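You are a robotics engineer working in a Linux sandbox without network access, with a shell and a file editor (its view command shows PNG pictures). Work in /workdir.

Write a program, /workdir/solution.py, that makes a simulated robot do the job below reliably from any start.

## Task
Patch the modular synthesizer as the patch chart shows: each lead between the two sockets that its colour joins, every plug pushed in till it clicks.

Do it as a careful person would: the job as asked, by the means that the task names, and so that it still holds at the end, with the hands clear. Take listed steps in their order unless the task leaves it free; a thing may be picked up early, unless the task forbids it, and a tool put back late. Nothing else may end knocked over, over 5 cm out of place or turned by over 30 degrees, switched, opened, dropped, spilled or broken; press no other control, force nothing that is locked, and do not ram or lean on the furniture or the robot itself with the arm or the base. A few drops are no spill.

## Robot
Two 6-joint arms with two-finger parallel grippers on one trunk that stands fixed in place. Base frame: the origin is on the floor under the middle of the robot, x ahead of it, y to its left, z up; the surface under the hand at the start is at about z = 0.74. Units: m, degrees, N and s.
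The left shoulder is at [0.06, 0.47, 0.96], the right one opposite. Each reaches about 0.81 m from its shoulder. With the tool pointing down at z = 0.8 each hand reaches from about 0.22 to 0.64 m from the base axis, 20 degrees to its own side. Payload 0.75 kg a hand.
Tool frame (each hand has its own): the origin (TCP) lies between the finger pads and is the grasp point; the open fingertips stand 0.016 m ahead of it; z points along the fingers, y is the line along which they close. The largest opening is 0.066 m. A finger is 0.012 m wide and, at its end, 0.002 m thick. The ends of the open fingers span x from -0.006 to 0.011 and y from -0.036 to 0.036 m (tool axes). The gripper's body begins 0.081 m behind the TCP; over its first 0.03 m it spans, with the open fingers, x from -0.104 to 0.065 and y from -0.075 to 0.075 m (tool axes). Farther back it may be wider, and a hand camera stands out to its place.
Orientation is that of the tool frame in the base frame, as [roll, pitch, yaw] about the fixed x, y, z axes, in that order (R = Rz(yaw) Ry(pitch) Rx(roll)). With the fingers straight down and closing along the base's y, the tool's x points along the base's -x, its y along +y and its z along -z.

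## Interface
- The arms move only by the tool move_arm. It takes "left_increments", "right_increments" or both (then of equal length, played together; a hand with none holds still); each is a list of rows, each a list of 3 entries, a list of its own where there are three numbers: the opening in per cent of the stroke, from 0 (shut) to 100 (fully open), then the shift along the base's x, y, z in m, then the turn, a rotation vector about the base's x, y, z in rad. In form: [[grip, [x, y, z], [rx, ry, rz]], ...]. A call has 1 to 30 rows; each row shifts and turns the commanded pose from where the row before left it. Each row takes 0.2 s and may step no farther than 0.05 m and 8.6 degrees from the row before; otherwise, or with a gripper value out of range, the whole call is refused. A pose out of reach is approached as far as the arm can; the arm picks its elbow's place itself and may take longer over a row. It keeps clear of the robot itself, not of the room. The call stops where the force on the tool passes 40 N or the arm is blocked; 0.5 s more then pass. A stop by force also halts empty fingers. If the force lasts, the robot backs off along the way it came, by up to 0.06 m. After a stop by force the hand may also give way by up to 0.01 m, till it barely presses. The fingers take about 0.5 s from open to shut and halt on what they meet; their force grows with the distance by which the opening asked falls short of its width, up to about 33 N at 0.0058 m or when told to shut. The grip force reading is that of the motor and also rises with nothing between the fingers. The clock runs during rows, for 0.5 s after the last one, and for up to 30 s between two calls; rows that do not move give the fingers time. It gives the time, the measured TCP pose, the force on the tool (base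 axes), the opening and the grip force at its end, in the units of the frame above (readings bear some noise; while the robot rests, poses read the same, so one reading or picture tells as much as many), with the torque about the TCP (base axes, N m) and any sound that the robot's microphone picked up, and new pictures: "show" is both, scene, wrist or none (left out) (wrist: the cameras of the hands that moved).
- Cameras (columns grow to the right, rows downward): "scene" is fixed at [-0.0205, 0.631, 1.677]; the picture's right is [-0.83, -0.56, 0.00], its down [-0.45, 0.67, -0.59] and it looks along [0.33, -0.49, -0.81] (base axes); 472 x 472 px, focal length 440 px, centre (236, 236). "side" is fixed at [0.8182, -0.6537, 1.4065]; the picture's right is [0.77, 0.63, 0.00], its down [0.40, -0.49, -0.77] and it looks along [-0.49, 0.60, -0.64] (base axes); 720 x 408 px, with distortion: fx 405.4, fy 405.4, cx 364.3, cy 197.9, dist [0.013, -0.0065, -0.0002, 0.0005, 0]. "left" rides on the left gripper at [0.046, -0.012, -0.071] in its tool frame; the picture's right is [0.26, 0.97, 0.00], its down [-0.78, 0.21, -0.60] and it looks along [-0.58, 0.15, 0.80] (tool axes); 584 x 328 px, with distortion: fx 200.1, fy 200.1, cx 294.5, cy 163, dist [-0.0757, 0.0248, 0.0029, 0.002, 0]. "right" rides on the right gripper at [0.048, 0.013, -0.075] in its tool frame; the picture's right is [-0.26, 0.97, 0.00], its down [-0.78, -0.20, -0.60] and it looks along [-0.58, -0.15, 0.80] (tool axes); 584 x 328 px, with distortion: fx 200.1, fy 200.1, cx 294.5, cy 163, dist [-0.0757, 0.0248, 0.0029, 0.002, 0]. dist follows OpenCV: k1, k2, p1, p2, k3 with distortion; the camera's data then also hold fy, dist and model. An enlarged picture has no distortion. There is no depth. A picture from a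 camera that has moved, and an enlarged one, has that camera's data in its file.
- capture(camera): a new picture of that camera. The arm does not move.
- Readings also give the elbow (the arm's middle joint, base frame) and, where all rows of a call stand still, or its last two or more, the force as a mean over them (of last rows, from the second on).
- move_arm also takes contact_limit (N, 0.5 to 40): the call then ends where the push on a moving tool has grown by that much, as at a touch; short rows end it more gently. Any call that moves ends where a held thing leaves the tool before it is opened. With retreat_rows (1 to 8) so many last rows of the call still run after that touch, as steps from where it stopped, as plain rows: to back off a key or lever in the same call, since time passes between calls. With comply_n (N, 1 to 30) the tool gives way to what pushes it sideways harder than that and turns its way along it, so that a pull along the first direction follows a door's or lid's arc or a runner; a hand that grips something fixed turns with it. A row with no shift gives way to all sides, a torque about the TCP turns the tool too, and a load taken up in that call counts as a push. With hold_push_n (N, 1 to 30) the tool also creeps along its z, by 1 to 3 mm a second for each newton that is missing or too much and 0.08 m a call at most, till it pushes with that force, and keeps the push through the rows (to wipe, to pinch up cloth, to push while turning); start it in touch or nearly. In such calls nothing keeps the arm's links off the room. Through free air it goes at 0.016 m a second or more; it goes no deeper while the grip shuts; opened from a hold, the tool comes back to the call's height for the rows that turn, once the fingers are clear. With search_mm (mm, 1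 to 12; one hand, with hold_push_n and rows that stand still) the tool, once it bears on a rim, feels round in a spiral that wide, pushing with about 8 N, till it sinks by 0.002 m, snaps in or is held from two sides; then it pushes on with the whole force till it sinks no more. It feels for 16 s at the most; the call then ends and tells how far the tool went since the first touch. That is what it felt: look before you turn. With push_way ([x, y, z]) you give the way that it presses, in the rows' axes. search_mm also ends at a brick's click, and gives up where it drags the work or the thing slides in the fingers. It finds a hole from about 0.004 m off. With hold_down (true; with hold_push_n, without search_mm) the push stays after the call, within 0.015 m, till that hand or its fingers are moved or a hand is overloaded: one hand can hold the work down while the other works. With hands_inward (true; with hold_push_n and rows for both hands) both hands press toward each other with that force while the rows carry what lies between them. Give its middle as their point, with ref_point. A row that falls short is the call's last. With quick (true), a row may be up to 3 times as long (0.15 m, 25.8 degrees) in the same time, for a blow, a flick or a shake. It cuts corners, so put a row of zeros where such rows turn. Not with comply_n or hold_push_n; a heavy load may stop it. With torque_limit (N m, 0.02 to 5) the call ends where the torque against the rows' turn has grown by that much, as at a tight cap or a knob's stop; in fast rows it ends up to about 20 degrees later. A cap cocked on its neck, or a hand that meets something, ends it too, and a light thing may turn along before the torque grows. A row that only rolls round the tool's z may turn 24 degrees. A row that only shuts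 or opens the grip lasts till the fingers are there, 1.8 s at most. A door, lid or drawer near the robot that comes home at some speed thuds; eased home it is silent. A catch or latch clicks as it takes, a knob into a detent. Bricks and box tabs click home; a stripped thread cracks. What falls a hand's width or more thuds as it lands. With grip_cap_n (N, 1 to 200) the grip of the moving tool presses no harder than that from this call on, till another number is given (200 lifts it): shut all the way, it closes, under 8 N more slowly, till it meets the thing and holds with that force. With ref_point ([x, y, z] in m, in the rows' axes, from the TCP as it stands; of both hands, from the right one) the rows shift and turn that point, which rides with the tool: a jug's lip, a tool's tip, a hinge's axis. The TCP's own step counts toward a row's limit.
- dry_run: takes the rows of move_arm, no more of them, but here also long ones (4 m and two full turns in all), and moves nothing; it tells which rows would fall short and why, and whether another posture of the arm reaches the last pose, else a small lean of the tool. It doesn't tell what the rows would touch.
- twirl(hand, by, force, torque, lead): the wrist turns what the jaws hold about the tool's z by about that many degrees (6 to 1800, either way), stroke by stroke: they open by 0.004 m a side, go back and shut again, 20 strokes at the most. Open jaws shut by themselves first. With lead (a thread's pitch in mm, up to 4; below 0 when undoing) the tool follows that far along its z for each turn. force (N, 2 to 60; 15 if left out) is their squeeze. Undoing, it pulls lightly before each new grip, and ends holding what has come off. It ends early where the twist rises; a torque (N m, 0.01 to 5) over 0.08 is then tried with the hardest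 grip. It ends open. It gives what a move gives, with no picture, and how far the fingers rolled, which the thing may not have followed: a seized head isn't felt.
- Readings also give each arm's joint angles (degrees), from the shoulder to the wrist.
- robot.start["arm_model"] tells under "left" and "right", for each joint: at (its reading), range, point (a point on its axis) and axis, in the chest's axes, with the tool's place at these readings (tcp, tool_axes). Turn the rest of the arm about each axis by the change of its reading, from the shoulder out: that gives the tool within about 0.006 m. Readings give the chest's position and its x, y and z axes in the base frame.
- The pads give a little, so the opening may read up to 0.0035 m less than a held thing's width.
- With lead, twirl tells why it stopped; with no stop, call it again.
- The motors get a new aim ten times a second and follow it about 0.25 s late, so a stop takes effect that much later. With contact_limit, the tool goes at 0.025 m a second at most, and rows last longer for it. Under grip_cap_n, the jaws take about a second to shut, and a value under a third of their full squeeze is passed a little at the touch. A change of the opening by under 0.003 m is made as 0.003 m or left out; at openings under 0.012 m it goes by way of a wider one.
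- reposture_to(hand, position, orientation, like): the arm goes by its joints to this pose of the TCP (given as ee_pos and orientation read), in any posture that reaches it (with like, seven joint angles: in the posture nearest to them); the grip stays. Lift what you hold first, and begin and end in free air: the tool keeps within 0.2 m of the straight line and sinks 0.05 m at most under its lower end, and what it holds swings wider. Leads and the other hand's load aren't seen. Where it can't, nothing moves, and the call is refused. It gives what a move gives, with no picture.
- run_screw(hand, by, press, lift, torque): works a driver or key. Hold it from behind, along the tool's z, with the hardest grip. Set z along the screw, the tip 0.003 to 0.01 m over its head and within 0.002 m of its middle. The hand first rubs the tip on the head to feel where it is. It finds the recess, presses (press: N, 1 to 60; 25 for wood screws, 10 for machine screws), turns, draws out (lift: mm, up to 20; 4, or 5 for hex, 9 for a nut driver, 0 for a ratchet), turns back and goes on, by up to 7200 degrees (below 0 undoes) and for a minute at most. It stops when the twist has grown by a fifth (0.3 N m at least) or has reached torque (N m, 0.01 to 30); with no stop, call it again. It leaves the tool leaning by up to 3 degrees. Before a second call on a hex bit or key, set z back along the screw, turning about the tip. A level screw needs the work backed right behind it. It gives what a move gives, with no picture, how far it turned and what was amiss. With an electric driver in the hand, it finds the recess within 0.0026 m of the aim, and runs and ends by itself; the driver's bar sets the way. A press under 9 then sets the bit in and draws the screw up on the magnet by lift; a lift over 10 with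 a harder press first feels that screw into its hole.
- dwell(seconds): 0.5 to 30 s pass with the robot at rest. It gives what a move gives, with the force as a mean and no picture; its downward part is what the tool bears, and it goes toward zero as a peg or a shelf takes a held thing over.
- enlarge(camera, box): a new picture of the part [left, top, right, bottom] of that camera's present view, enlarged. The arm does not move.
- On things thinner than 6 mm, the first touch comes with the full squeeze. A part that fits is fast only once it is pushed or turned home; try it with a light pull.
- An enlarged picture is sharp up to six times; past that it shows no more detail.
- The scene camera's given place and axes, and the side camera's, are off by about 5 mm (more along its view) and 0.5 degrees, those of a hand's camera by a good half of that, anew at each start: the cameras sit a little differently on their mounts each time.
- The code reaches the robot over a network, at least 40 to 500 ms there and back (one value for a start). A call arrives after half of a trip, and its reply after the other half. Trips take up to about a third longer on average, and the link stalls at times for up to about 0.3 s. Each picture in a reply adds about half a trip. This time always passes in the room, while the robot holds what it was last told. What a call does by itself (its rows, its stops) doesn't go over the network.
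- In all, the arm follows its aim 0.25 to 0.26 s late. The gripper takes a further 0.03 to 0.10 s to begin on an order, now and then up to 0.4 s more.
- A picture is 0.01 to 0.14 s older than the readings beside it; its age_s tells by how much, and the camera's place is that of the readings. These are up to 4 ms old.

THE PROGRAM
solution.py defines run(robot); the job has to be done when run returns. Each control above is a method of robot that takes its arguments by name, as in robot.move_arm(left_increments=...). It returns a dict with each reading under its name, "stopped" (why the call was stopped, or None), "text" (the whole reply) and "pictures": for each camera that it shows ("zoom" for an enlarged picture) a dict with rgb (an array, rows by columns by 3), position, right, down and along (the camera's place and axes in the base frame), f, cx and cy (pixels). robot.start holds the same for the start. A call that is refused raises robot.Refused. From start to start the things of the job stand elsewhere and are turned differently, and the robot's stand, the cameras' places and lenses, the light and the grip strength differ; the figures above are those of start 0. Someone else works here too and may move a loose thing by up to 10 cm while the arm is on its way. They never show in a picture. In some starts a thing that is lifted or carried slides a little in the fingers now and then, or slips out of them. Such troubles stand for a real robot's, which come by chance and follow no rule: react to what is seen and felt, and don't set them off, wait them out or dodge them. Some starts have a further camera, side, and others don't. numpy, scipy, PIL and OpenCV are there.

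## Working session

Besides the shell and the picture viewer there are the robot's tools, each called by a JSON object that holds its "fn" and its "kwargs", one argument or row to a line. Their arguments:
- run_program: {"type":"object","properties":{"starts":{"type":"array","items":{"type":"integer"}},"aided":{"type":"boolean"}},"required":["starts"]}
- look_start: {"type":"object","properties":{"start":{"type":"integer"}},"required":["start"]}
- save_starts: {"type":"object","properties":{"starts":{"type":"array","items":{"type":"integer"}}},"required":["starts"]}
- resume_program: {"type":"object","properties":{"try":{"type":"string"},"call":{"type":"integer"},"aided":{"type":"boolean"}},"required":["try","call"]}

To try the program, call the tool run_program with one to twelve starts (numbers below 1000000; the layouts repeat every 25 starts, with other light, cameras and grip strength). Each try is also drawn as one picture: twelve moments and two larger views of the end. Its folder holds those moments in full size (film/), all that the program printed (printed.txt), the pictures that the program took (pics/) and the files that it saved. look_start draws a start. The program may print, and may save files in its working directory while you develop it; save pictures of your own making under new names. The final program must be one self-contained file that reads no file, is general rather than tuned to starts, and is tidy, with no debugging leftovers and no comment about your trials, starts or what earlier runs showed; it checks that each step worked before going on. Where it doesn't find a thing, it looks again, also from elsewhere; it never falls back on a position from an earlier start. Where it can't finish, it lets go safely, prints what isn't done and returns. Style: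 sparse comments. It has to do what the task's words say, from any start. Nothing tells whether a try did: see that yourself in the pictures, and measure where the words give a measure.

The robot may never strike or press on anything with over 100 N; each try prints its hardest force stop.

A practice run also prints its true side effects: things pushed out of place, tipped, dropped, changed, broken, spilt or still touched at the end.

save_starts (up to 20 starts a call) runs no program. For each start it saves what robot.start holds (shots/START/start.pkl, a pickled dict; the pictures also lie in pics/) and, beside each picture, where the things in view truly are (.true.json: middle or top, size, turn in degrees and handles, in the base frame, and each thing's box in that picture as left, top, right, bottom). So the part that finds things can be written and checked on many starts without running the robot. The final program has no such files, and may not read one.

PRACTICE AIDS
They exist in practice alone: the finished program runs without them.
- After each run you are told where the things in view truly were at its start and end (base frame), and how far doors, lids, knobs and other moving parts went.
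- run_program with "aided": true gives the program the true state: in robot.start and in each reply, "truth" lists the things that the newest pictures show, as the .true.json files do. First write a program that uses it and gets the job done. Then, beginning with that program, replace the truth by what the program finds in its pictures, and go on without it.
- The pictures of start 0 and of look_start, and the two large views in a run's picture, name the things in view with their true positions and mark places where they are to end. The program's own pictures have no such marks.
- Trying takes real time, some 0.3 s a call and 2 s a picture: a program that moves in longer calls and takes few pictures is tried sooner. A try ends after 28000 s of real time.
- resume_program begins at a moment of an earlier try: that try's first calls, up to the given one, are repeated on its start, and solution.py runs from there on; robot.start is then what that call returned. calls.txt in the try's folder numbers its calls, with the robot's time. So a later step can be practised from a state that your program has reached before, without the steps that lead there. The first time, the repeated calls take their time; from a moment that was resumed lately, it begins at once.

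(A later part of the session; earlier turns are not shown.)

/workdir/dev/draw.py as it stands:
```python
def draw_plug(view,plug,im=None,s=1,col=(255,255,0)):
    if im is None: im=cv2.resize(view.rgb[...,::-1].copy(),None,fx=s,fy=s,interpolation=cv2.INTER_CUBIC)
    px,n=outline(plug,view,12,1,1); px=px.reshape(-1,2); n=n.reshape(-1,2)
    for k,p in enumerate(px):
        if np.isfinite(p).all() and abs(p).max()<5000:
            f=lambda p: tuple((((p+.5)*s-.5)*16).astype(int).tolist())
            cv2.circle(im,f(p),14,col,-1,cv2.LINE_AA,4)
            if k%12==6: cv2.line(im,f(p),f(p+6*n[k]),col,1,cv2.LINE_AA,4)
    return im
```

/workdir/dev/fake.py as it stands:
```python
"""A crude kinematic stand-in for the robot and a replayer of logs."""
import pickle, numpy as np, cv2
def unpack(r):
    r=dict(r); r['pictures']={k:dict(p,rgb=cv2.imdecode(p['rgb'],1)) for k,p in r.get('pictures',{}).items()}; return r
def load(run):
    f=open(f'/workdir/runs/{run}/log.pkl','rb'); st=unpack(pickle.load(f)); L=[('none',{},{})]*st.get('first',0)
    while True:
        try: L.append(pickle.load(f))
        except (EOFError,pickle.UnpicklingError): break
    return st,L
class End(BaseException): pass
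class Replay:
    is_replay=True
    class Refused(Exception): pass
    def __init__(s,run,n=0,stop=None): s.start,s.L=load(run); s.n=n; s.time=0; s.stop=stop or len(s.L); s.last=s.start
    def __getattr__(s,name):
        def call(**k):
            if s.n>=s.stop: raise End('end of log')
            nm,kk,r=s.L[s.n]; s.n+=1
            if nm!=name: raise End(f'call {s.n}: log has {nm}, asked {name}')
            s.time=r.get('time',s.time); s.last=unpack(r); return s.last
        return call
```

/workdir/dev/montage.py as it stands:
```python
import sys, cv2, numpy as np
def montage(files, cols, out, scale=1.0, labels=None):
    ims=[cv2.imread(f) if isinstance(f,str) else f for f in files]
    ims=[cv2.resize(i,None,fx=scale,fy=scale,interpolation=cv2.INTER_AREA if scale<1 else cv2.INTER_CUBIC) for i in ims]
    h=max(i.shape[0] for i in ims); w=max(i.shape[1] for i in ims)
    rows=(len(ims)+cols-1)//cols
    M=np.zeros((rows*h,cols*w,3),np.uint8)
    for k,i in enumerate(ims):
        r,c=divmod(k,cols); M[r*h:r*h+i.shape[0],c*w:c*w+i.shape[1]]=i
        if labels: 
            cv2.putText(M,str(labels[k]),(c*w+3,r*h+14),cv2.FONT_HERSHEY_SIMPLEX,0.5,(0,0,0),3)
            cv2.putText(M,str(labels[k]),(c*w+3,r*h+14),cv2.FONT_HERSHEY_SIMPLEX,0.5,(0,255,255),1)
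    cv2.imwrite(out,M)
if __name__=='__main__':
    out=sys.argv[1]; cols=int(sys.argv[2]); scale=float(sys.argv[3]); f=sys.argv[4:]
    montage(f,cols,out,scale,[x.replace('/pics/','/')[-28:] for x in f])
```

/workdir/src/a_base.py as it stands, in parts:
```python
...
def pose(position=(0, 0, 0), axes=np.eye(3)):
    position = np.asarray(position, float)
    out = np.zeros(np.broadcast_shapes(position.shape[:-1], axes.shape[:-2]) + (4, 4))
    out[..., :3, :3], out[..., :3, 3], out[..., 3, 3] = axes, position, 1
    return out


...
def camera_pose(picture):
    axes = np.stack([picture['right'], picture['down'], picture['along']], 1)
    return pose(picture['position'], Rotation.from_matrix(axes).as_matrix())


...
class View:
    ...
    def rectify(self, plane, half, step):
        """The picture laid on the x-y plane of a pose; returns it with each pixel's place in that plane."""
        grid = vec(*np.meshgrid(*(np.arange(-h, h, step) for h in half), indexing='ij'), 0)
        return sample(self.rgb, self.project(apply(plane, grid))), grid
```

```bash
cd /workdir; cat src/d_plug.py; cat src/c_panel.py
```

```text
# ---------------------------------------------------------------- plugs
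# A plug's pose has its origin in the middle of the barrel and z toward the tip of the pin.

BARREL_RADIUS, BARREL_END, PIN_RADIUS, TIP, BOOT_END = 0.00725, 0.018, 0.003175, 0.048, -0.0285
PIN_LENGTH = TIP - BARREL_END
# A lead's length between its plugs, and how far apart they may be held.
CORD, LEASH = 0.45, 0.34
PLUG_BALLS = np.array([[0, 0, z, BARREL_RADIUS if z < BARREL_END else PIN_RADIUS]
                       for z in (-0.022, -0.011, 0, 0.011, 0.024, 0.034, 0.045)])
RUN_WEIGHTS = np.array([1, 1, 0.5, 0.4, 0.7, 0.7, 0.5, 0.5, 0.6])
WOOD = 0.42 + 0.67j
# Each colour's chroma, where it begins on the way there from the table's, and its least brightness unless fingers shade it.
COLOURS = {'red': (2.05 + 0.4j, 0.55, 35), 'orange': (1.55 + 1.4j, 0.5, 80), 'yellow': (0.55 + 1.95j, 0.45, 85),
           'green': (-1 + 1.1j, 0.42, 25), 'blue': (-0.75 - 0.95j, 0.68, 25)}


def boot(plug):
    return place(plug) + BOOT_END * axis(plug)


def ends(plug):
    return apply(plug, np.outer([BOOT_END, TIP], Z))


def hidden(view, points, plug, margin=0.0012):
    """Which points lie behind the plug, as the camera sees them."""
    along = np.arange(-0.027, TIP - 0.002, 0.002)
    rod = apply(plug, np.outer(along, Z)) - place(view.pose)
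    gaps = norm(np.cross(unit(points - place(view.pose))[..., None, :], rod))
    return (gaps < np.where(along < BARREL_END - 0.001, BARREL_RADIUS, PIN_RADIUS) + margin).any(-1)


def colour_cast(rgb):
    rgb = blur(rgb, 1)
    off = chroma(rgb[rgb.max(2) > 130]) - WOOD
    off = off[abs(off) < 0.4]
    return complex(np.median(off.real), np.median(off.imag)) if len(off) > 2000 else 0


def colour_map(view, colour, shaded=False):
    middle, begin, least = COLOURS[colour]
    rgb = blur(view.rgb, 0.7)
    way = (chroma(rgb) - view.cast - WOOD) / (middle - WOOD)
    aside = abs(way.imag) * abs(middle - WOOD) / (0.42 + 2.5 / (rgb.min(2) + 4))
    return (np.clip(0.5 + (way.real - begin) / 0.22, 0, 1) * np.clip(2.5 - 2 * aside, 0, 1)
            * np.clip(2 * rgb.max(2) / (12 if shaded else least) - 1.5, 0, 1)).astype(np.float32)


def coloured(view):
    return np.max([colour_map(view, colour) for colour in COLOURS], 0)


def outline(plugs, view, count, girth=1.0, pin_girth=None):
    """Pixels along the barrel's outline in four runs, then, with pin_girth, five runs for pin and boot; and their normals."""
    middle, along = place(plugs)[..., None, :], axis(plugs)[..., None, :]
    sight = place(view.pose) - middle
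    height = dot(sight, along)
    toward = sight - height[..., None] * along
    distance, toward, share = norm(toward), unit(toward), (np.arange(count) + 0.5) / count
    side = np.cross(along, toward)

    def run(z, radius, angle):
        z, radius, angle = (part[..., None] for part in np.broadcast_arrays(z, radius, angle, share)[:3])
        return middle + z * along + radius * (np.cos(angle) * toward + np.sin(angle) * side)

    def graze(radius):
        return np.arccos(np.minimum(radius / distance, 1))

    def flanks(back, front, thin, thick):
        return [run(back + t * (front - back), thin + t * (thick - thin), sign * graze(thick))
                for t, sign in ((share, 1), (1 - share, -1))]

    def rim(z, radius, seen, t):
        return run(z, radius, np.where(seen, graze(radius) + t * 2 * (np.pi - graze(radius)), graze(radius) * (1 - 2 * t)))

    radius = 0.0071 * girth
    runs = flanks(-0.017, 0.0175, radius, radius) + [rim(BARREL_END, radius, height > BARREL_END, share),
                                                     rim(-0.0181, 0.93 * radius, height < -BARREL_END, 1 - share)]
    if pin_girth:
        radius, ball = 0.0031 * pin_girth, middle + (TIP - PIN_RADIUS) * along
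        ahead = unit(np.cross(side, unit(place(view.pose) - ball)))
        turn = (share[:, None] - 0.5) * 2.4
        runs += flanks(0.026, 0.044, radius, radius) + flanks(-0.027, -0.021, 0.003, 0.0039)
        runs += [ball - 0.003 * (np.cos(turn) * ahead + np.sin(turn) * side)]
    pixels = view.project(np.stack(runs, -3))
    return pixels, unit(np.gradient(pixels, axis=-2))[..., ::-1] * [-1, 1]


def near(base, pivot=0.0):
    """Poses near base, from three shifts and two turns about a point on the plug's axis."""
    return lambda x: base @ pose(x[..., :3] + pivot * Z) @ rx(x[..., 3]) @ ry(x[..., 4]) @ pose(-pivot * Z)


def slipped(base, pivot):
    """Poses of a plug between the fingers; values of 3 stand for a large slip, values of 1 for the usual play."""
    return lambda x: near(base, pivot)(np.sinh(x[..., :5]) * [0.0009, 0.00018, 0.0016, 0.005, 0.09])


class PlugPicture:
    """Judges how well poses of a plug of one colour agree with a picture."""

    def __init__(self, view, colour, about, shaded):
        self.view, self.shaded = view, shaded
        self.radius = view.f[0] * BARREL_RADIUS / max((inv(view.pose) @ np.r_[about, 1])[2], 0.03)
        self.colour = colour_map(view, colour, shaded)
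        self.soft = blur(self.colour, max(0.2 * self.radius, 0.5))
        self.light = blur(view.rgb.max(2), max(0.08 * self.radius, 0.5))
        self.smooth = 16 * np.sqrt(blur(view.rgb, 0.8) + 6)

    def agreement(self, plugs):
        pixels, normals = outline(plugs, self.view, 6)
        reach = max(0.3 * self.radius, 1.2) * normals
        contrast = (sample(self.soft, pixels - reach) - sample(self.soft, pixels + reach)).mean(-1) @ [0.3, 0.3, 0.2, 0.2]
        spots = self.view.project(apply(plugs, np.outer([-0.011, 0, 0.011, -0.032, -0.036, 0.032, 0.036, -0.025, 0.025], Z)))
        colour, light = sample(self.colour, spots), np.log(sample(self.light, spots) + 20)
        tail = colour[..., 3:5].mean(-1) - colour[..., 5:7].mean(-1) + np.clip(light[..., 8] - light[..., 7], -1, 1)
        return contrast + 0.2 * colour[..., :3].mean(-1) + 0.1 * tail

    def crispness(self, plugs):
        """The share of the outline that lies on edges, of whatever colour."""
        pixels, normals = outline(plugs, self.view, 5, 1, 1)
        step = max(0.14 * self.radius, 1.2)
        samples = [sample(self.smooth, pixels + k * step * normals) for k in (-2.5, -1, 1, 2.5)]
        inner, edge, outer = norm(np.diff(samples, axis=0))
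        return (over(edge - np.maximum(inner, outer) / 2) / (edge + 12)).mean(-1) @ RUN_WEIGHTS / RUN_WEIGHTS.sum()

    def score(self, plugs):
        if not self.shaded:
            return self.agreement(plugs)
        # Seen end on, any bright patch would fit.
        end_on = over(abs(dot(unit(place(plugs) - place(self.view.pose)), axis(plugs))) - 0.9)
        return self.agreement(plugs) + 2 * (self.crispness(plugs) - 0.25) - 5 * end_on

    def contour(self, plug, girths=(0, 0)):
        return map(np.nan_to_num, outline(plug, self.view, 12, 1 + girths[0], 1 + girths[1]))

    def edges(self, plug, girths, width):
        """The edges nearest to the outline, with their normals and weights."""
        pixels, normals = self.contour(plug, girths)
        across = np.linspace(-1, 1, 41) * max(width * self.radius, 2.5)
        line = pixels[..., None, :] + across[:, None] * normals[..., None, :]
        slope = norm(np.gradient(sample(self.smooth, line), across, axis=2))
        peak = (slope * np.exp(-1.5 * (across / across[-1]) ** 2)).argmax(2)[..., None]
        top = np.take_along_axis(slope, peak, 2)
        share = over(slope - 0.5 * top) * (abs(across - across[peak]) < 2.5) + 1e-9
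        colour = sample(self.colour, line)
        weight = np.clip(top[..., 0] / 5 - 0.4, 0, 1) * ((line > 2) & (line < self.view.size - 3)).all((2, 3))
        weight[:4] *= np.clip(2 * (colour[:4, :, :8].mean(2) - colour[:4, :, -4:].mean(2)), 0.4 * self.shaded, 1)
        weight[4:] *= 1 - colour[4:].max(2)
        return pixels + normals * (share @ across / share.sum(2))[..., None], normals, weight * RUN_WEIGHTS[:, None]


def fit_plug(view, colour, model, spread, shaded=False):
    """The best of the model's poses for five values within about spread, and a score that is 1 or more if sure."""
    picture, spread = PlugPicture(view, colour, place(model(np.zeros(5))), shaded), np.array(spread, float)
    values = minimise(lambda x: 0.1 * ((x / spread) ** 2).sum(-1) - picture.score(model(x)), np.zeros(5), spread, rounds=16)[0]
    # The barrel is faceted, so its width as seen is an unknown as well.
    values, doubt = np.r_[values, 0, 0], np.r_[spread / 2, 0.03, 0.03]
    for width in (0.5, 0.35, 0.2, 0.15)[shaded:]:
        found, normals, weight = picture.edges(model(values), values[5:], width)

        def misfit(x):
            gaps = dot(next(picture.contour(model(x), x[5:])) - found, normals) / (0.3 + 0.06 * width * picture.radius)
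            return np.r_[x / doubt, (0.5 * weight * np.sign(gaps) * np.sqrt(np.log1p(gaps ** 2))).ravel()]

        values = least_squares(misfit, values, x_scale=np.minimum(doubt, 0.05), max_nfev=12).x
    return model(values), float(picture.score(model(values)))


def cable_on(view, ring, plug):
    """The way across a cable that lies on a ring, and its distance from the ring's middle; None if there is none."""
    steps = vec(*np.mgrid[-0.016:0.0161:0.0008, -0.016:0.0161:0.0008], 0).reshape(-1, 3)
    steps = steps[(norm(steps) < 0.016) & ~hidden(view, place(ring) + steps, plug, 0.0018)]
    band = abs(norm(steps) - 0.0062) < 0.0016
    if band.sum() < 40:
        return None
    rgb = sample(blur(view.rgb, 0.8), view.project(place(ring) + steps))
    tint = chroma(rgb)
    white = tint[band][np.argsort(-rgb[band].min(1))[:20]].mean()
    odd = tint[band & (abs(tint - white) > 0.55)]
    if len(odd) < 4:
        return None
    cable = steps[abs(tint - odd[abs(odd[:, None] - odd).sum(1).argmin()]) < 0.5]
    across = np.r_[np.linalg.eigh(np.cov(cable[:, :2].T, bias=True))[1][:, 0], 0]
    offset = cable.mean(0) @ across
    return (across, offset) if offset > 0 else (-across, -offset)


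def barrels(view, colour, height):
    """Rays to the patches of a colour that are too thick to be cable, the thickest first."""
    thick = ndimage.distance_transform_edt(cv2.morphologyEx(
        (colour_map(view, colour) > 0.35).astype(np.uint8), cv2.MORPH_CLOSE, np.ones((3, 3))))
    thick = blur(thick, 1.5)
    peaks = np.argwhere((thick == ndimage.maximum_filter(thick, 7)) & (thick > 1.2))
    if not len(peaks):
        return []
    rays = view.rays(peaks[:, ::-1])
    reach = (height - place(view.pose)[2]) / np.minimum(rays[:, 2], -0.05)
    ratio = thick[tuple(peaks.T)] * reach * (rays @ axis(view.pose)) / view.f[0] / BARREL_RADIUS
    return [rays[i] for i in np.argsort(-ratio) if 0.5 < ratio[i] < 2.5]


# ---------------------------------------------------------------- the panel

SOCKETS = {(column, row): np.array([0.023 - 0.046 * row, 0.132 - 0.066 * column, 0])
           for column in range(5) for row in range(3) if (column, row) not in ((0, 2), (3, 2))}
RINGS = np.array(list(SOCKETS.values()))
KNOBS = np.array([[0.064, 0.132 - 0.066 * column, 0] for column in range(5)])
CASE_LOW, CASE_HIGH = np.array([-0.11, -0.178, -0.07]), np.array([0.11, 0.178, 0.001])
PANEL_HEIGHT, RING_RADIUS = 0.061, 0.0086


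def ring_map(image, step):
    """How much each place of a rectified picture looks like a socket's white ring."""
    reach = int(0.0125 / step)
    radius = np.hypot(*np.mgrid[-reach:reach + 1, -reach:reach + 1]) * step
    ring = np.clip((0.0083 - radius) / step + 0.5, 0, 1) * np.clip((radius - 0.0035) / step + 0.5, 0, 1)
    disc = (radius < 0.0118).astype(np.float32)
    ring = blur(ring, 0.0008 / step)
    ring = (ring - (ring * disc).sum() / disc.sum()) * disc
    white = image.min(2).astype(np.float32)
    spread = cv2.filter2D(white * white, -1, disc) - cv2.filter2D(white, -1, disc) ** 2 / disc.sum()
    return cv2.filter2D(white, -1, ring / np.sqrt((ring * ring).sum())) / np.sqrt(over(spread) + 64 * disc.sum())


def find_rings(view, plane, half, step=0.001, least=0.6):
    image, grid = view.rectify(plane, half, step)
    score = ring_map(image, step)
    peaks = (score == ndimage.maximum_filter(score, int(0.009 / step))) & (score > least)
    found = []
    for i, j in np.argwhere(peaks[1:-1, 1:-1]) + 1:
        fine = [(a - c) / min(a - 2 * b + c, -1e-6) / 2 for a, b, c in (score[i - 1:i + 2, j], score[i, j - 1:j + 2])]
        found.append(grid[i, j] + step * np.r_[fine, 0])
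    return np.reshape(found, (-1, 3))


def centre_ring(view, ring, plug):
    """Moves a ring's pose onto its outline in the picture; also gives the share of the outline that was seen."""
    white, radius = blur(view.rgb.min(2), 0.7), RING_RADIUS
    turn = np.linspace(0, 2 * np.pi, 60, endpoint=False)
    way = vec(np.cos(turn), np.sin(turn), 0)
    for reach in (0.004, 0.002, 0.001):
        across = np.linspace(-reach, reach, 33)
        points = apply(ring, way[:, None] * (radius + across)[:, None])
        values = sample(white, view.project(points))
        fall = over(-np.gradient(values, axis=1))
        share = over(fall - 0.4 * fall.max(1, keepdims=True)) * (abs(across - across[fall.argmax(1), None]) < 0.0008) + 1e-9
        edge = share @ across / share.sum(1)
        weight = np.clip((values[:, :16].max(1) - values[:, 17:].min(1)) / 60, 0, 1) * ~hidden(view, points[:, 16], plug)
        fit = least_squares(lambda x: np.r_[weight * (x[2] + way[:, :2] @ x[:2] - edge), radius + x[2] - RING_RADIUS] / 0.0002,
                            np.zeros(3), loss='cauchy', x_scale=0.001)
        ring, radius = ring @ pose(np.r_[fit.x[:2], 0]), radius + fit.x[2]
    return ring, (weight * (abs(fit.fun[:-1]) < 1)).mean() * (abs(radius - RING_RADIUS) < 0.0006)


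def match_rings(view, panel):
    """Tells which ring is which socket, however far off the guess of the panel is."""
    found = find_rings(view, panel, (0.26, 0.34))
    if len(found) < 3:
        return None
    seen, model = found[:, :2] @ [1, 1j], RINGS[:, :2] @ [1, 1j]
    i, j = np.nonzero(np.triu(abs(seen[:, None] - seen) < 0.17, 1))
    k, m = np.nonzero(abs(abs(model[:, None] - model) - 0.09) < 0.05)
    gain = ((seen[i] - seen[j])[:, None] / (model[k] - model[m])).ravel()
    shift = np.repeat(seen[i], len(k)) - gain * np.tile(model[k], len(i))
    sane = (abs(np.log(abs(gain))) < 0.22) & (abs(np.angle(gain)) < 1)
    if not sane.any():
        return None
    gain, shift = gain[sane, None], shift[sane, None]
    gaps = abs((gain * model + shift)[..., None] - seen)

    def redness(y):
        spots = gain * (np.linspace(-0.085, 0.045, 9) + 1j * y) + shift
        return np.median(chroma(sample(view.rgb, view.project(apply(panel, vec(spots.real, spots.imag, 0))))).real, 1)

    brown = np.clip(np.maximum(redness(0.02), redness(-0.02)) - np.maximum(redness(0.066), redness(-0.066)), -0.5, 0.5)
    best = (np.exp(-(gaps.min(2) / 0.008) ** 2).sum(1) + 4 * brown - 8 * abs(shift[:, 0])).argmax()
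    good = gaps[best].min(1) < 0.012
    return RINGS[good], view.project(apply(panel, found[gaps[best].argmin(1)[good]]))


def sight_panel(view, panel, least=6):
    """The camera's pose in the panel's frame with a weight for its errors, or None."""
    match = match_rings(view, panel)
    if match is None:
        return None
    rings, pixels = match
    camera = inv(panel) @ view.pose
    for tolerance in (0.007, 0.003, 0.0012, None):
        if len(rings) < (4 if tolerance else least):
            return None
        fit = least_squares(lambda x: np.r_[np.nan_to_num(view.project(rings, camera @ nudge(x)) - pixels).ravel() / 0.2,
                                            x * 3], np.zeros(6), loss='soft_l1', x_scale=0.01)
        camera = camera @ nudge(fit.x)
        if tolerance:
            panel = view.pose @ inv(camera)
            found = find_rings(view, panel, (0.08, 0.17))
            if not len(found):
                return None
            gaps = norm(RINGS[:, None] - found)
            good = gaps.min(1) < tolerance
            rings, pixels = RINGS[good], view.project(apply(panel, found[gaps.argmin(1)[good]]))
    doubt = np.linalg.inv(fit.jac.T @ fit.jac) + np.diag(np.repeat([0.0005, 0.12 * DEG], 3) ** 2)
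    return camera, np.linalg.inv(np.linalg.cholesky(doubt))


def finger_edges(view, opening):
    """The fingers' outline as a list of (start, end, ray through a measured point), in the tool's frame."""
    grey, mount = view.rgb.astype(np.float32).mean(2), view.pose
    lines = [(side * (a + opening / 2 * Y), side * (b + opening / 2 * Y)) for side in np.array([[1, 1, 1], [1, -1, 1]])
             for a, b in zip(FINGER_OUTLINE, FINGER_OUTLINE[1:])]
    ends = np.repeat(lines, 10, 0)
    points = ends[:, 0] + np.tile(np.linspace(0.15, 0.85, 10), len(lines))[:, None] * (ends[:, 1] - ends[:, 0])
    way = unit(view.project(ends[:, 1]) - view.project(ends[:, 0]))
    outward = way[:, ::-1] * [1, -1] * np.sign(ends[:, 0, 1:2])
    across = np.linspace(-3.5, 3.5, 29)

    def profiles(pixels):
        return sample(grey, pixels[..., None, :] + across[:, None] * outward[:, None])

    def cost(shifts):
        values = profiles(view.project(points - shifts[:, None]))
        return -np.clip(values[..., 16:22].mean(-1) - values[..., 7:13].mean(-1), -40, 70).mean(1)

    shift, contrast = minimise(cost, np.zeros(3), np.full(3, 0.009), rounds=8)
    pixels = view.project(points - shift)
    values = profiles(pixels)
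    slope = np.gradient(ndimage.gaussian_filter1d(values, 2, 1), axis=1)
    weight = over(slope - 0.4 * slope.max(1, keepdims=True)) + 1e-9
    rays = view.rays(pixels + outward * (weight @ across / weight.sum(1))[:, None]) @ mount[:3, :3]
    good = values[:, -4] - values[:, 3] > 40
    return (ends[good], rays[good]) if contrast < -25 else None


class Calibration:
    """Joint offsets, camera mounts and the panel's pose, fitted to all sightings together."""

    def __init__(self, arms, panel):
        self.arms, self.sightings, self.edges = arms, [], []
        self.values = self.guess = np.r_[np.zeros(24), place(panel), np.arctan2(panel[1, 0], panel[0, 0])]

    def unpack(self, values):
        parts = {arm.side: (part[:6], arm.given_mount @ nudge(part[6:]))
                 for arm, part in zip(self.arms, values[:24].reshape(2, 12))}
        return parts, pose(values[24:27]) @ rz(values[27])

    def misfit(self, values):
        parts, panel = self.unpack(values)
        out = [values[:24] / np.tile(np.repeat([3 * DEG, 3 * DEG, 0.003, 0.35 * DEG], 3), 2),
               (values - self.guess)[24:] / [0.1, 0.1, 0.015, 1]]
        for arm, reading, camera, weight in self.sightings:
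            offset, mount = parts[arm.side]
            out.append(weight @ between(panel @ camera, arm.forward(reading + offset) @ mount))
        for arm, ends, rays in self.edges:
            mount = parts[arm.side][1]
            normals = unit(np.cross(ends[:, 0] - place(mount), ends[:, 1] - place(mount)))
            out.append(dot(normals, rays @ mount[:3, :3].T) / 0.003)
        return np.concatenate(out)

    def solve(self):
        fit = least_squares(self.misfit, self.values, loss='soft_l1', f_scale=2, x_scale=0.01, ftol=1e-6)
        self.values = fit.x
        parts, panel = self.unpack(fit.x)
        for arm in self.arms:
            arm.offset, arm.mount = parts[arm.side]
        return panel


# ---------------------------------------------------------------- the chart
# Its pose has the origin in the middle of the lower edge, x up the sheet and z out of it.

CHART_LEAN, CHART_HALF_WIDTH, CHART_HEIGHT = 60 * DEG, 0.21, 0.297
CHART_DOTS = np.vstack([RINGS, KNOBS]) * 1.165 + [0.134, 0, 0]
# Each dot, then four places on the bare paper around it.
CHART_SPOTS = (CHART_DOTS[:, None] + 0.017 * vec([0, 0.75, 0.75, -0.3, -0.3], [0, 0.75, -0.75, 1, -1], 0)).reshape(-1, 3)
INKS = {'red': (0.84, 0.25, 0.24), 'yellow': (0.97, 0.87, 0.3), 'blue': (0.27, 0.42, 0.88), 'green': (0.36, 0.72, 0.38),
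        'orange': (0.97, 0.57, 0.25), None: (0.42, 0.4, 0.37)}


def find_chart(view, table):
    scale = view.f[0] / norm([0.8, 0, table + 0.1] - place(view.pose))
    white = np.log(blur(view.rgb.min(2), 0.004 * scale) + 20)

    def chart(x):
        return pose(vec(x[..., 0], x[..., 1], table)) @ rz(x[..., 2]) @ ry(-CHART_LEAN - x[..., 3])

    def cost(x, most):
        values = sample(white, view.project(apply(chart(x), CHART_SPOTS))).reshape(len(x), -1, 5)
        paper = np.sort(values[..., 1:], -1)[..., 1]
        return -(np.clip(paper - values[..., 0], -0.3, most) * (paper > np.log(90))).mean(1)

    best, contrast = minimise(lambda x: cost(x, 0.5), [0.72, 0, 0, 0], [0.24, 0.33, 0.6, 0.01], first=40000, size=900)
    note('chart contrast', contrast) #dev
    return chart(minimise(lambda x: cost(x, 3), best, [0.01, 0.01, 0.05, 0.01])[0]) if contrast < -0.27 else None


def read_chart(view, chart):
    """The colour of each socket that shows one clearly."""
    scale = view.f[0] / norm(place(chart) - place(view.pose))
    colours = sample(blur(view.rgb, 0.0018 * scale), view.project(apply(chart, CHART_SPOTS))).reshape(-1, 5, 3)[:len(RINGS)]
    paper = np.median(colours[:, 1:], 1)
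    gaps = norm((colours[:, 0] / (paper + 1))[:, None] - list(INKS.values()))
    names = [list(INKS)[i] for i in gaps.argmin(1)]
    return {key: name for key, name, gap, white in zip(SOCKETS, names, gaps.min(1), paper.min(1))
            if name and gap < 0.3 and white > 80}
```

```bash
cd /workdir; ls; ls dev; cat dev/x14.py; cat dev/lib.py; ls shots | head -50; cat dev/tr.py
```

```text
dev
pics
runs
shots
solution.py
src
src_v1
src_v2
src_v3
src_v4
src_v5
start0
view
an1.py
an2.py
an3.py
an4.py
an5.py
barrel_px.pkl
barrel_px2.pkl
bg_px.pkl
both.py
build.py
c1.py
c2.py
c3.py
c4.py
c5.py
c6.py
c7.py
c8.py
cal_004_start11.pkl
cal_004_start2.pkl
cam.py
close.pkl
closelib.py
core0.py
draw.py
e1.py
e10.py
e2.py
e3.py
e4.py
e5.py
e6.py
e7.py
e8.py
e9.py
ed1.py
edit.py
ev.py
f1.py
fake.py
g.sh
gd.py
h6.py
h7.py
h8.py
h9.py
hand.pkl
handlib.py
harness.py
kin.py
lay.py
layouts.pkl
lib.py
map25.py
mkhand.py
mkhand2.py
montage.py
n.sh
p1.py
panel.py
pics.py
pv.py
resume.py
s1.py
sn.py
t1.py
t2.py
t3.py
t4.py
t5.py
t6.py
t7.py
t8.py
tc.py
th.pkl
th.py
th2.py
tl.pkl
tl.py
tr.py
truths.py
u1.py
white.pkl
x10.py
x11.py
x12.py
x13.py
x14.py
x2.py
x3.py
x4.py
x5.py
x6.py
x7.py
x8.py
x9.py
def experiment(robot):
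    real_run(robot); print('time',robot.time); note('DONE')
    p=robot.capture(camera='side' if 'side' in _CAMS else 'scene')
"""from lib import *: all of src plus the harness, for offline work"""
import glob,sys,os,pickle
sys.path.insert(0,'/workdir/dev')
exec(''.join(open(f).read() for f in sorted(glob.glob('/workdir/src/[a-z]_*.py'))).replace('def run(robot):','def real_run(robot):'))
exec(open('/workdir/dev/harness.py').read())
exec(open('/workdir/dev/draw.py').read())
from fake import load,unpack,Replay,End
from montage import montage
def note(*a):
    if os.environ.get('ECHO'): print(*[('%.2f' % x) if isinstance(x, float) else str(x) for x in a])
def state(run,n=None):
    ns=sorted(int(f.split('_')[-1][:-4]) for f in glob.glob(f'/workdir/runs/{run}/state_*.pkl'))
    n=ns[0] if n is None else max([m for m in ns if m<=n] or ns[:1])
    return restore(f'/workdir/runs/{run}/state_{n}.pkl',None)
def views(run,J=None,first=0):
    """(call number, arm side, View, zoomed) of all wrist pictures"""
    st,L=load(run); J=J or state(run); cast={}
    for i,(n,k,r) in enumerate(L,1):
        if 'left_ee_pos' in r:
            for a in J.arms: a.read(r)
        for c in('left','right'):
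            if c in r.get('pictures',{}) and c not in cast: cast[c]=colour_cast(unpack(r)['pictures'][c]['rgb'])
        if i<first: continue
        for c,p in unpack(r)['pictures'].items():
            side=k['camera'] if c=='zoom' else c
            if side in('left','right'):
                a=getattr(J,side); yield i,side,View(p,a.tool@a.mount,getattr(a,'cast',0) or cast.get(side,0)),c=='zoom'
def true_plug(t):
    d=np.array([np.sin(t['yaw']*DEG),-np.cos(t['yaw']*DEG),0]); 
    return d
0
1
10
11
12
13
14
15
16
17
18
19
2
20
21
22
23
24
3
4
5
6
7
8
9
"""tr.py RUN NAME [from to]: truth of things whose name contains NAME (changes only)"""
from lib import *
st,L=load(sys.argv[1]); a,b=(int(sys.argv[3]),int(sys.argv[4])) if len(sys.argv)>4 else (0,99999)
seen=[]
for i,(n,k,r) in enumerate(L,1):
    for t in r.get('truth') or []:
        if sys.argv[2] in t['name'] and a<=i<=b and 'centre' in t:
            p=np.array(t['centre'])
            if not any(norm(p-q)<float(os.environ.get('TOL',0.0004)) for q in seen[-4:]):
                print(i,t['name'][:6],(p*1000).round().astype(int),t.get('yaw'),t.get('tilt'),end=' | '); seen.append(p)
print()
```

```bash
cd /workdir; cat dev/build.py dev/harness.py 2>/dev/null; cat dev/pv.py dev/sn.py dev/g.sh
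```

```text
import sys,glob
parts=sorted(glob.glob('/workdir/src/[a-z]_*.py'))
s=''.join(open(f).read() for f in parts)
if len(sys.argv)>1:
    s=s.replace('def run(robot):','def real_run(robot):')+open('/workdir/dev/harness.py').read()+'\n'+open(sys.argv[1]).read()
else:
    s='\n'.join(l for l in s.split('\n') if not l.rstrip().endswith('#dev'))
open('/workdir/solution.py','w').write(s); compile(s,'solution.py','exec'); print(len(s.split('\n')),'lines')


# ======== development harness ========
import pickle, time, traceback, os
np.set_printoptions(precision=2, suppress=True, linewidth=220)


def _pack(reply):
    out = dict(reply)
    out['pictures'] = {k: dict(p, rgb=cv2.imencode('.png', np.ascontiguousarray(p['rgb']))[1]) for k, p in reply.get('pictures', {}).items()}
    return out


class Recorder:
    def __init__(self, robot):
        self.inner, self.start, self.Refused, self.n, self.time = robot, robot.start, robot.Refused, globals().get('FIRST', 0), 0
        self.file = open('log.pkl', 'wb'); pickle.dump(dict(_pack(robot.start), first=self.n), self.file)
        self.last = robot.start

    def __getattr__(self, name):
        def call(**k):
            r = getattr(self.inner, name)(**k); self.n += 1
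            pickle.dump((name, k, _pack(r)), self.file); self.file.flush()
            self.time = r.get('time', self.time); self.last = r
            x = [l for l in r['text'].split('\n') if not l.startswith(('left_', 'right_', 'chest', 'time', 'left joints', 'right joints', 'truth'))]
            if x and name == 'move_arm': note('#', r['stopped'], [l[:400] for l in x])
            return r
        return call


_REC = [None]
def note(*a):
    r = _REC[0]
    line = ' '.join([('[%d %.0fs]' % (r.n, r.time)) if r else ''] + [('%.2f' % x) if isinstance(x, float) else str(x) for x in a])
    with open('notes.txt', 'a') as f: f.write(line + '\n')
    if os.environ.get('ECHO'): print(line)


def checkpoint(job):
    if not hasattr(job.robot, 'file'): return
    r = job.robot; job.robot = None
    pickle.dump({k: v for k, v in job.__dict__.items()} if False else _plain(job), open('state_%d.pkl' % r.n, 'wb')); job.robot = r
    note('checkpoint')


def _plain(x, memo=None):
    memo = {} if memo is None else memo
    if id(x) in memo: return memo[id(x)]
    if type(x).__module__ == Rig.__module__:
        out = memo[id(x)] = {'__class__': type(x).__name__}
        out.update({k: _plain(v, memo) for k, v in x.__dict__.items() if k != 'rgb'}); return out
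    if isinstance(x, list): return [_plain(v, memo) for v in x]
    if isinstance(x, dict): return {k: _plain(v, memo) for k, v in x.items()}
    return x


def _rich(x, memo):
    if id(x) in memo: return memo[id(x)]
    if isinstance(x, dict) and '__class__' in x:
        out = memo[id(x)] = object.__new__(globals()[x['__class__']])
        out.__dict__.update({k: _rich(v, memo) for k, v in x.items() if k != '__class__'}); return out
    if isinstance(x, list): return [_rich(v, memo) for v in x]
    if isinstance(x, dict): return {k: _rich(v, memo) for k, v in x.items()}
    return x


def restore(path, robot):
    job = _rich(pickle.load(open(path, 'rb')), {}); job.robot = robot
    return job


def snap(job, point, half=0.2):
    if not hasattr(job.robot, 'file'): return
    """Outside pictures for the developer."""
    for cam in (['side'] if 'side' in _CAMS else ['scene']):
        v = View(_CAMS[cam], camera_pose(_CAMS[cam])); u = v.project(np.array([point]))[0]; r = v.f[0] * half / norm(point - place(v.pose))
        box = np.r_[np.clip(u - r, 0, v.size - 10), np.clip(u + r, 10, v.size)].astype(int).tolist()
        p = job.robot.enlarge(camera=cam, box=box)['pictures']['zoom']
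        cv2.imwrite('snap_%03d_%s.jpg' % (job.robot.n, cam), p['rgb'][..., ::-1])


_CAMS = {}
def run(robot):
    _REC[0] = rec = robot if type(robot).__name__ in ('Replay', 'Sim') else Recorder(robot)
    _CAMS.update(robot.start['pictures'] if 'CAMS' not in globals() else CAMS)
    try:
        experiment(rec)
    except Exception:
        note(traceback.format_exc()); print(traceback.format_exc().split('\n')[-2])
"""pv.py RUN:call:key ... pictures near a socket with the axis marked at 0,15,30,45,60 mm"""
from lib import *
ims=[];lab=[]
for a in sys.argv[1:]:
    run,rng,key=a.split(':'); lo,hi=map(int,rng.split('-')); key=(int(key[0]),int(key[1])); J=state(run,hi)
    for i,s,v,z in views(run,J):
        if lo<=i<=hi and s in('left','right'):
            p=apply(J.panel,SOCKETS[key]+np.outer([0,.015,.03,.045,.06],Z)); u=v.project(p)
            if np.isnan(u).any() or not v.shows(p[0],-30): continue
            r=v.f[0]*0.075/norm(p[2]-place(v.pose)); c=u[1]; k=210/r
            M=np.array([[k,0,210-k*c[0]],[0,k,170-k*c[1]]]); im=cv2.warpAffine(v.rgb[...,::-1].copy(),M,(420,340),flags=cv2.INTER_CUBIC)
            for q in u: cv2.circle(im,tuple((M@np.r_[q,1]).round().astype(int).tolist()),3,(255,0,255),-1)
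            ims.append(im); lab.append(f'{run[-3:]} {i}')
montage(ims,4,'/workdir/view/m1.png',1.0,lab); print(lab)
"""sn.py RUN from to [cols scale]: montage of the outside snaps"""
import sys,glob,cv2; sys.path.insert(0,'/workdir/dev'); from montage import montage
fs=[f for f in sorted(glob.glob(f'/workdir/runs/{sys.argv[1]}/snap_*.jpg')) if int(sys.argv[2])<=int(f.split('snap_')[1][:3])<=int(sys.argv[3])]
montage([cv2.imread(f) for f in fs],int(sys.argv[4]) if len(sys.argv)>4 else 3,'/workdir/view/m2.png',float(sys.argv[5]) if len(sys.argv)>5 else 0.7,[f.split('snap_')[1][:3] for f in fs]); print(len(fs))
#!/bin/bash
# g.sh RUN from to pattern : only the notes that match
awk -v a=${2:-0} -v b=${3:-99999} '{n=substr($1,2)+0; if (n>=a && n<=b) print}' /workdir/runs/$1/notes.txt | grep -E "$4" | sed 's/  */ /g; s/\[ /[/g' | cut -c1-${W:-170}
```

```bash
cd /workdir; ls shots/6 shots/6/pics; export OMP_NUM_THREADS=1; cd dev; cat > /tmp/a.py <<'E'
from lib import *
import json
ims=[];lab=[]
for s in (4,6,7):
    st=pickle.load(open(f'/workdir/shots/{s}/start.pkl','rb'))
    print(s,list(st['pictures']))
    for f in glob.glob(f'/workdir/shots/{s}/**/*scene*.true.json',recursive=True):
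        T=json.load(open(f)); T=T if isinstance(T,list) else T.get('things',T)
        for t in T: print('  ',t['name'],np.round(np.array(t.get('centre',t.get('top',[0,0,0])))*1000),t.get('yaw'),t.get('tilt'))
    p=st['pictures']['scene']; v=View(p,camera_pose(p))
    im,g=v.rectify(pose([0.5,0,0.742]),(0.32,0.6),0.0012)
    ims.append(np.ascontiguousarray(im[::-1,::-1,::-1])); lab.append(str(s))
montage(ims,2,'/workdir/view/m1.png',0.9,lab)
E
PYTHONPATH=. python3 /tmp/a.py
```

```text
shots/6:
pics
start.pkl

shots/6/pics:
000_left.json
000_left.png
000_left.true.json
000_right.json
000_right.png
000_right.true.json
000_scene.json
000_scene.png
000_scene.true.json
000_side.json
000_side.png
000_side.true.jsonTraceback (most recent call last):
  File "/tmp/a.py", line 1, in <module>
    from lib import *
  File "/workdir/dev/lib.py", line 4, in <module>
    exec(''.join(open(f).read() for f in sorted(glob.glob('/workdir/src/[a-z]_*.py'))).replace('def run(robot):','def real_run(robot):'))
    ~~~~^^^^^^^^^^^^^^^^^^^^^^^^^^^^^^^^^^^^^^^^^^^^^^^^^^^^^^^^^^^^^^^^^^^^^^^^^^^^^^^^^^^^^^^^^^^^^^^^^^^^^^^^^^^^^^^^^^^^^^^^^^^^^^^^^
  File "<string>", line 8, in <module>
ModuleNotFoundError: No module named 'cv2'
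```

View /workdir/view/m1.png

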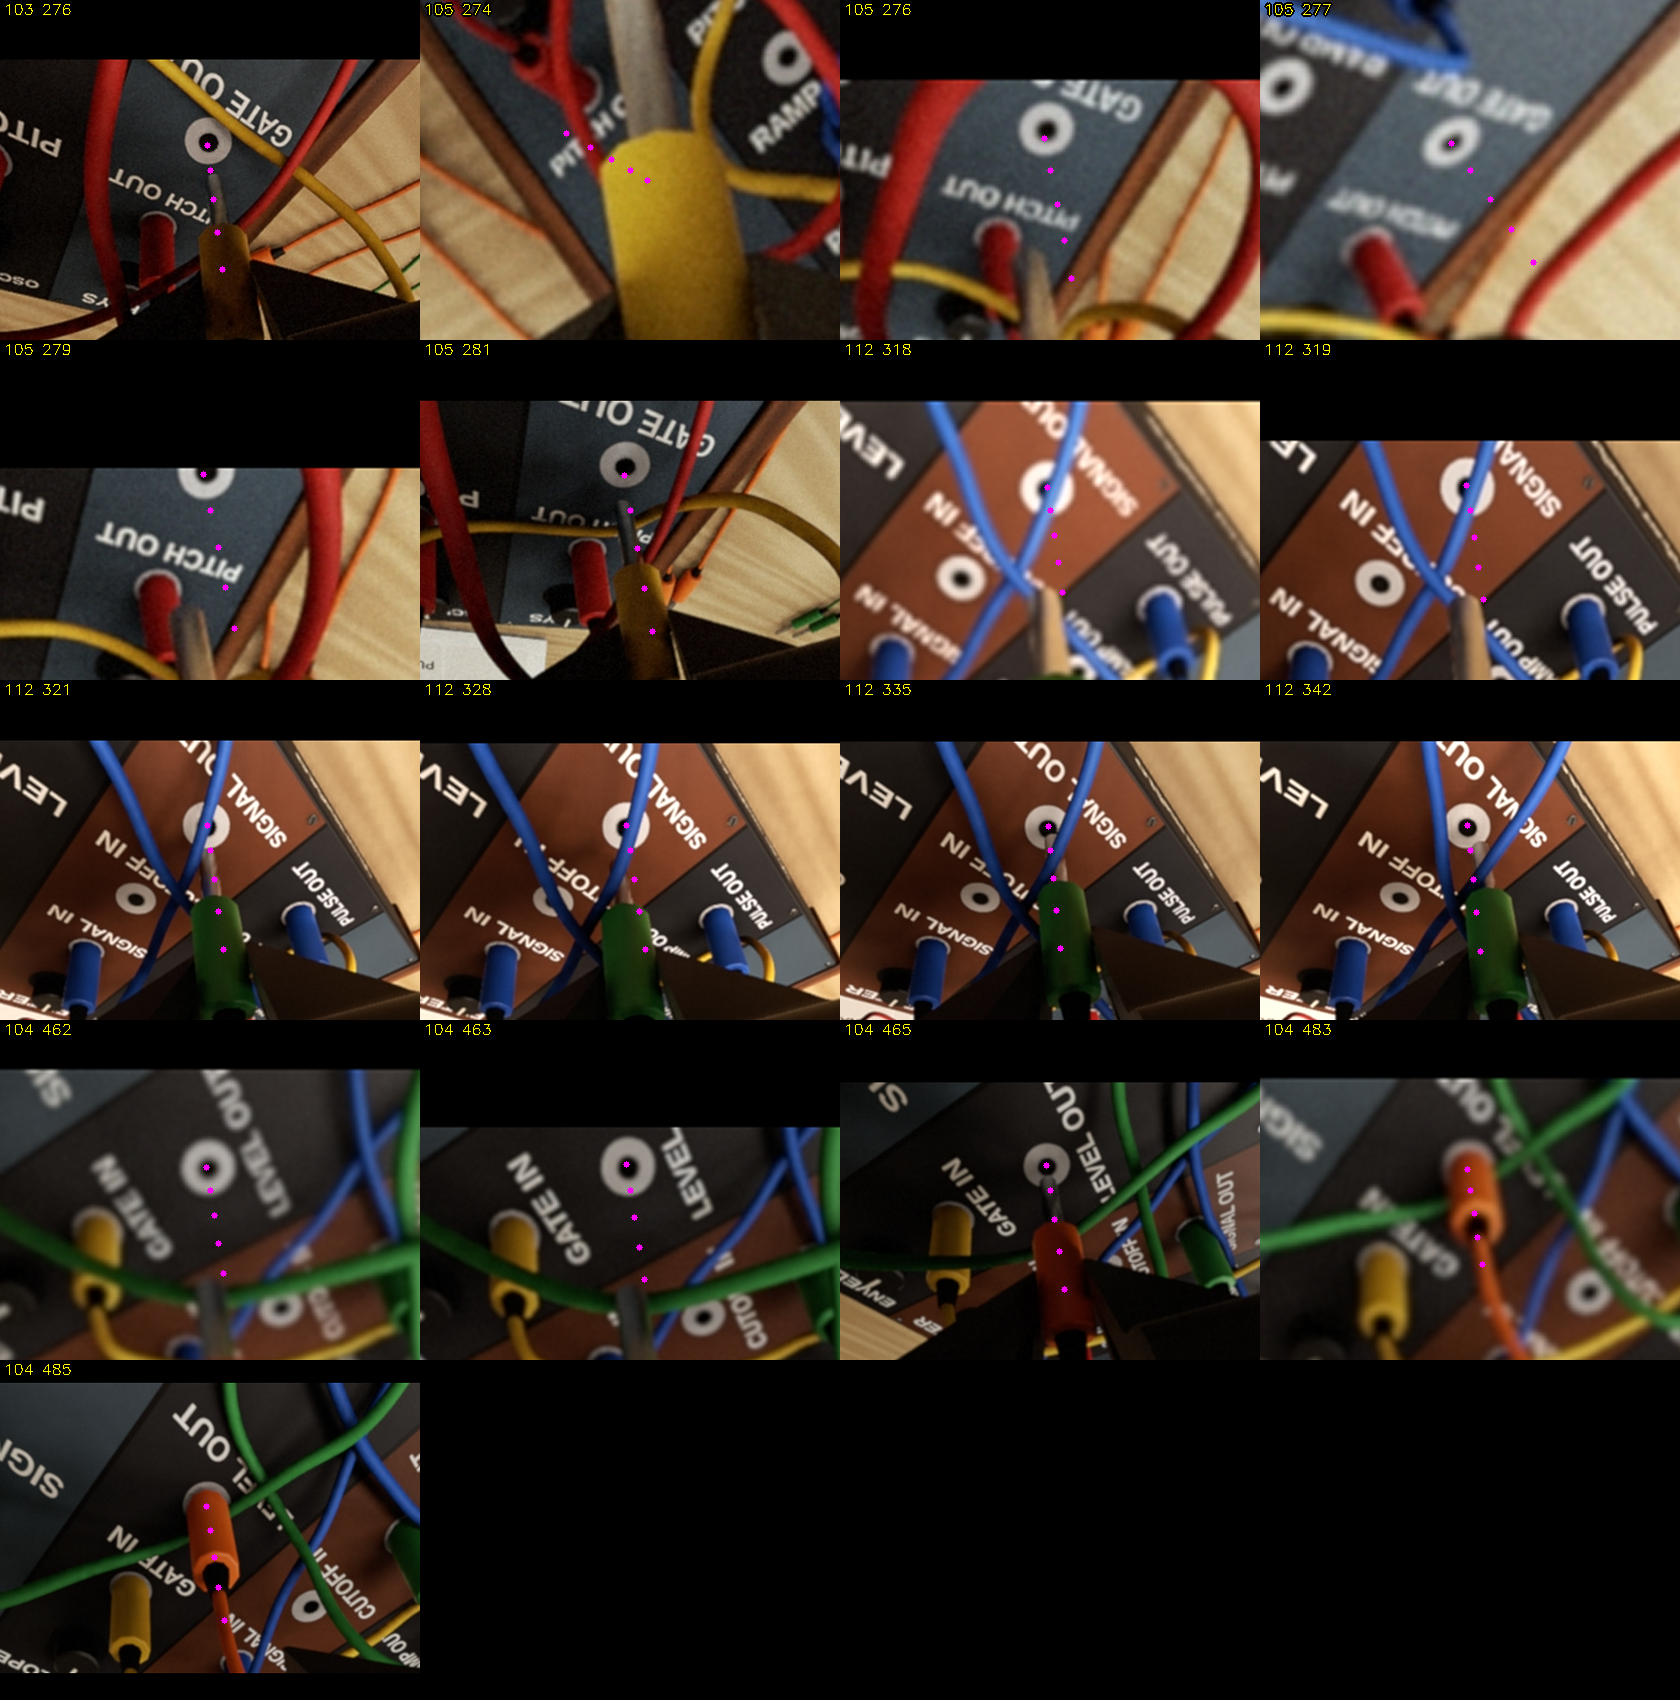

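```bash
cd /workdir/dev; export OMP_NUM_THREADS=1; cp /tmp/a.py q1.py; python3 q1.py | cut -c1-100 | grep -v chart
```

```text
4 ['scene', 'right', 'left', 'side']
   red synthesizer lead [ 423. -407.  743.] None None
   red synthesizer plug [ 563. -357.  747.] 101.0 90
   red synthesizer plug [ 571. -401.  747.] 101.0 90
   yellow synthesizer lead [438. 310. 743.] None None
   yellow synthesizer plug [584. 279. 747.] 68.0 90
   yellow synthesizer plug [567. 239. 747.] 71.0 90
   blue synthesizer lead [ 457. -542.  743.] None None
   blue synthesizer plug [ 591. -478.  747.] 107.0 90
   blue synthesizer plug [ 604. -520.  747.] 107.0 90
   green synthesizer lead [374. 301. 744.] None None
   green synthesizer plug [502. 373. 748.] 106.0 89
   green synthesizer plug [520. 334. 747.] 108.0 90
   orange synthesizer lead [494.  94. 743.] None None
   orange synthesizer plug [639.  79. 747.] 82.0 90
   orange synthesizer plug [633.  35. 747.] 82.0 90
   modular amplifier knob [ 495. -227.  807.] None None
6 ['scene', 'right', 'left', 'side']
   red synthesizer lead [ 300. -117.  743.] None None
   red synthesizer plug [ 445. -148.  747.] 69.0 90
   red synthesizer plug [ 429. -189.  747.] 69.0 90
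   yellow synthesizer lead [401. 402. 743.] None None
   yellow synthesizer plug [529. 477. 747.] 112.0 90
   yellow synthesizer plug [546. 436. 747.] 112.0 90
   blue synthesizer lead [481. -75. 743.] None None
   blue synthesizer plug [ 621. -124.  747.] 63.0 90
   blue synthesizer plug [ 601. -163.  747.] 63.0 90
   green synthesizer lead [406. 649. 743.] None None
   green synthesizer plug [552. 621. 747.] 70.0 90
   green synthesizer plug [537. 579. 747.] 70.0 90
   orange synthesizer lead [300. 361. 744.] None None
   orange synthesizer plug [449. 368. 748.] 86.0 89
   orange synthesizer plug [444. 324. 747.] 84.0 90
   modular synthesizer [482. 107. 771.] -84.0 0
7 ['scene', 'right', 'left', 'side']
   red synthesizer lead [ 560. -203.  743.] None None
   red synthesizer plug [ 700. -250.  747.] 63.0 90
   red synthesizer plug [ 680. -290.  747.] 63.0 90
   yellow synthesizer lead [540. 215. 745.] None None
   yellow synthesizer plug [657. 302. 747.] 114.0 90
   yellow synthesizer plug [675. 261. 747.] 114.0 90
   blue synthesizer lead [ 319. -336.  742.] None None
   blue synthesizer plug [ 455. -395.  747.] 59.0 90
   blue synthesizer plug [ 432. -432.  747.] 59.0 90
   green synthesizer lead [372. 435. 743.] None None
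   green synthesizer plug [521. 438. 747.] 83.0 90
   green synthesizer plug [515. 394. 747.] 83.0 90
   orange synthesizer lead [345. 312. 743.] None None
   orange synthesizer plug [474. 239. 747.] 52.0 90
   orange synthesizer plug [447. 204. 747.] 52.0 90
   modular synthesizer [498. -48. 771.] -105.0 0
```

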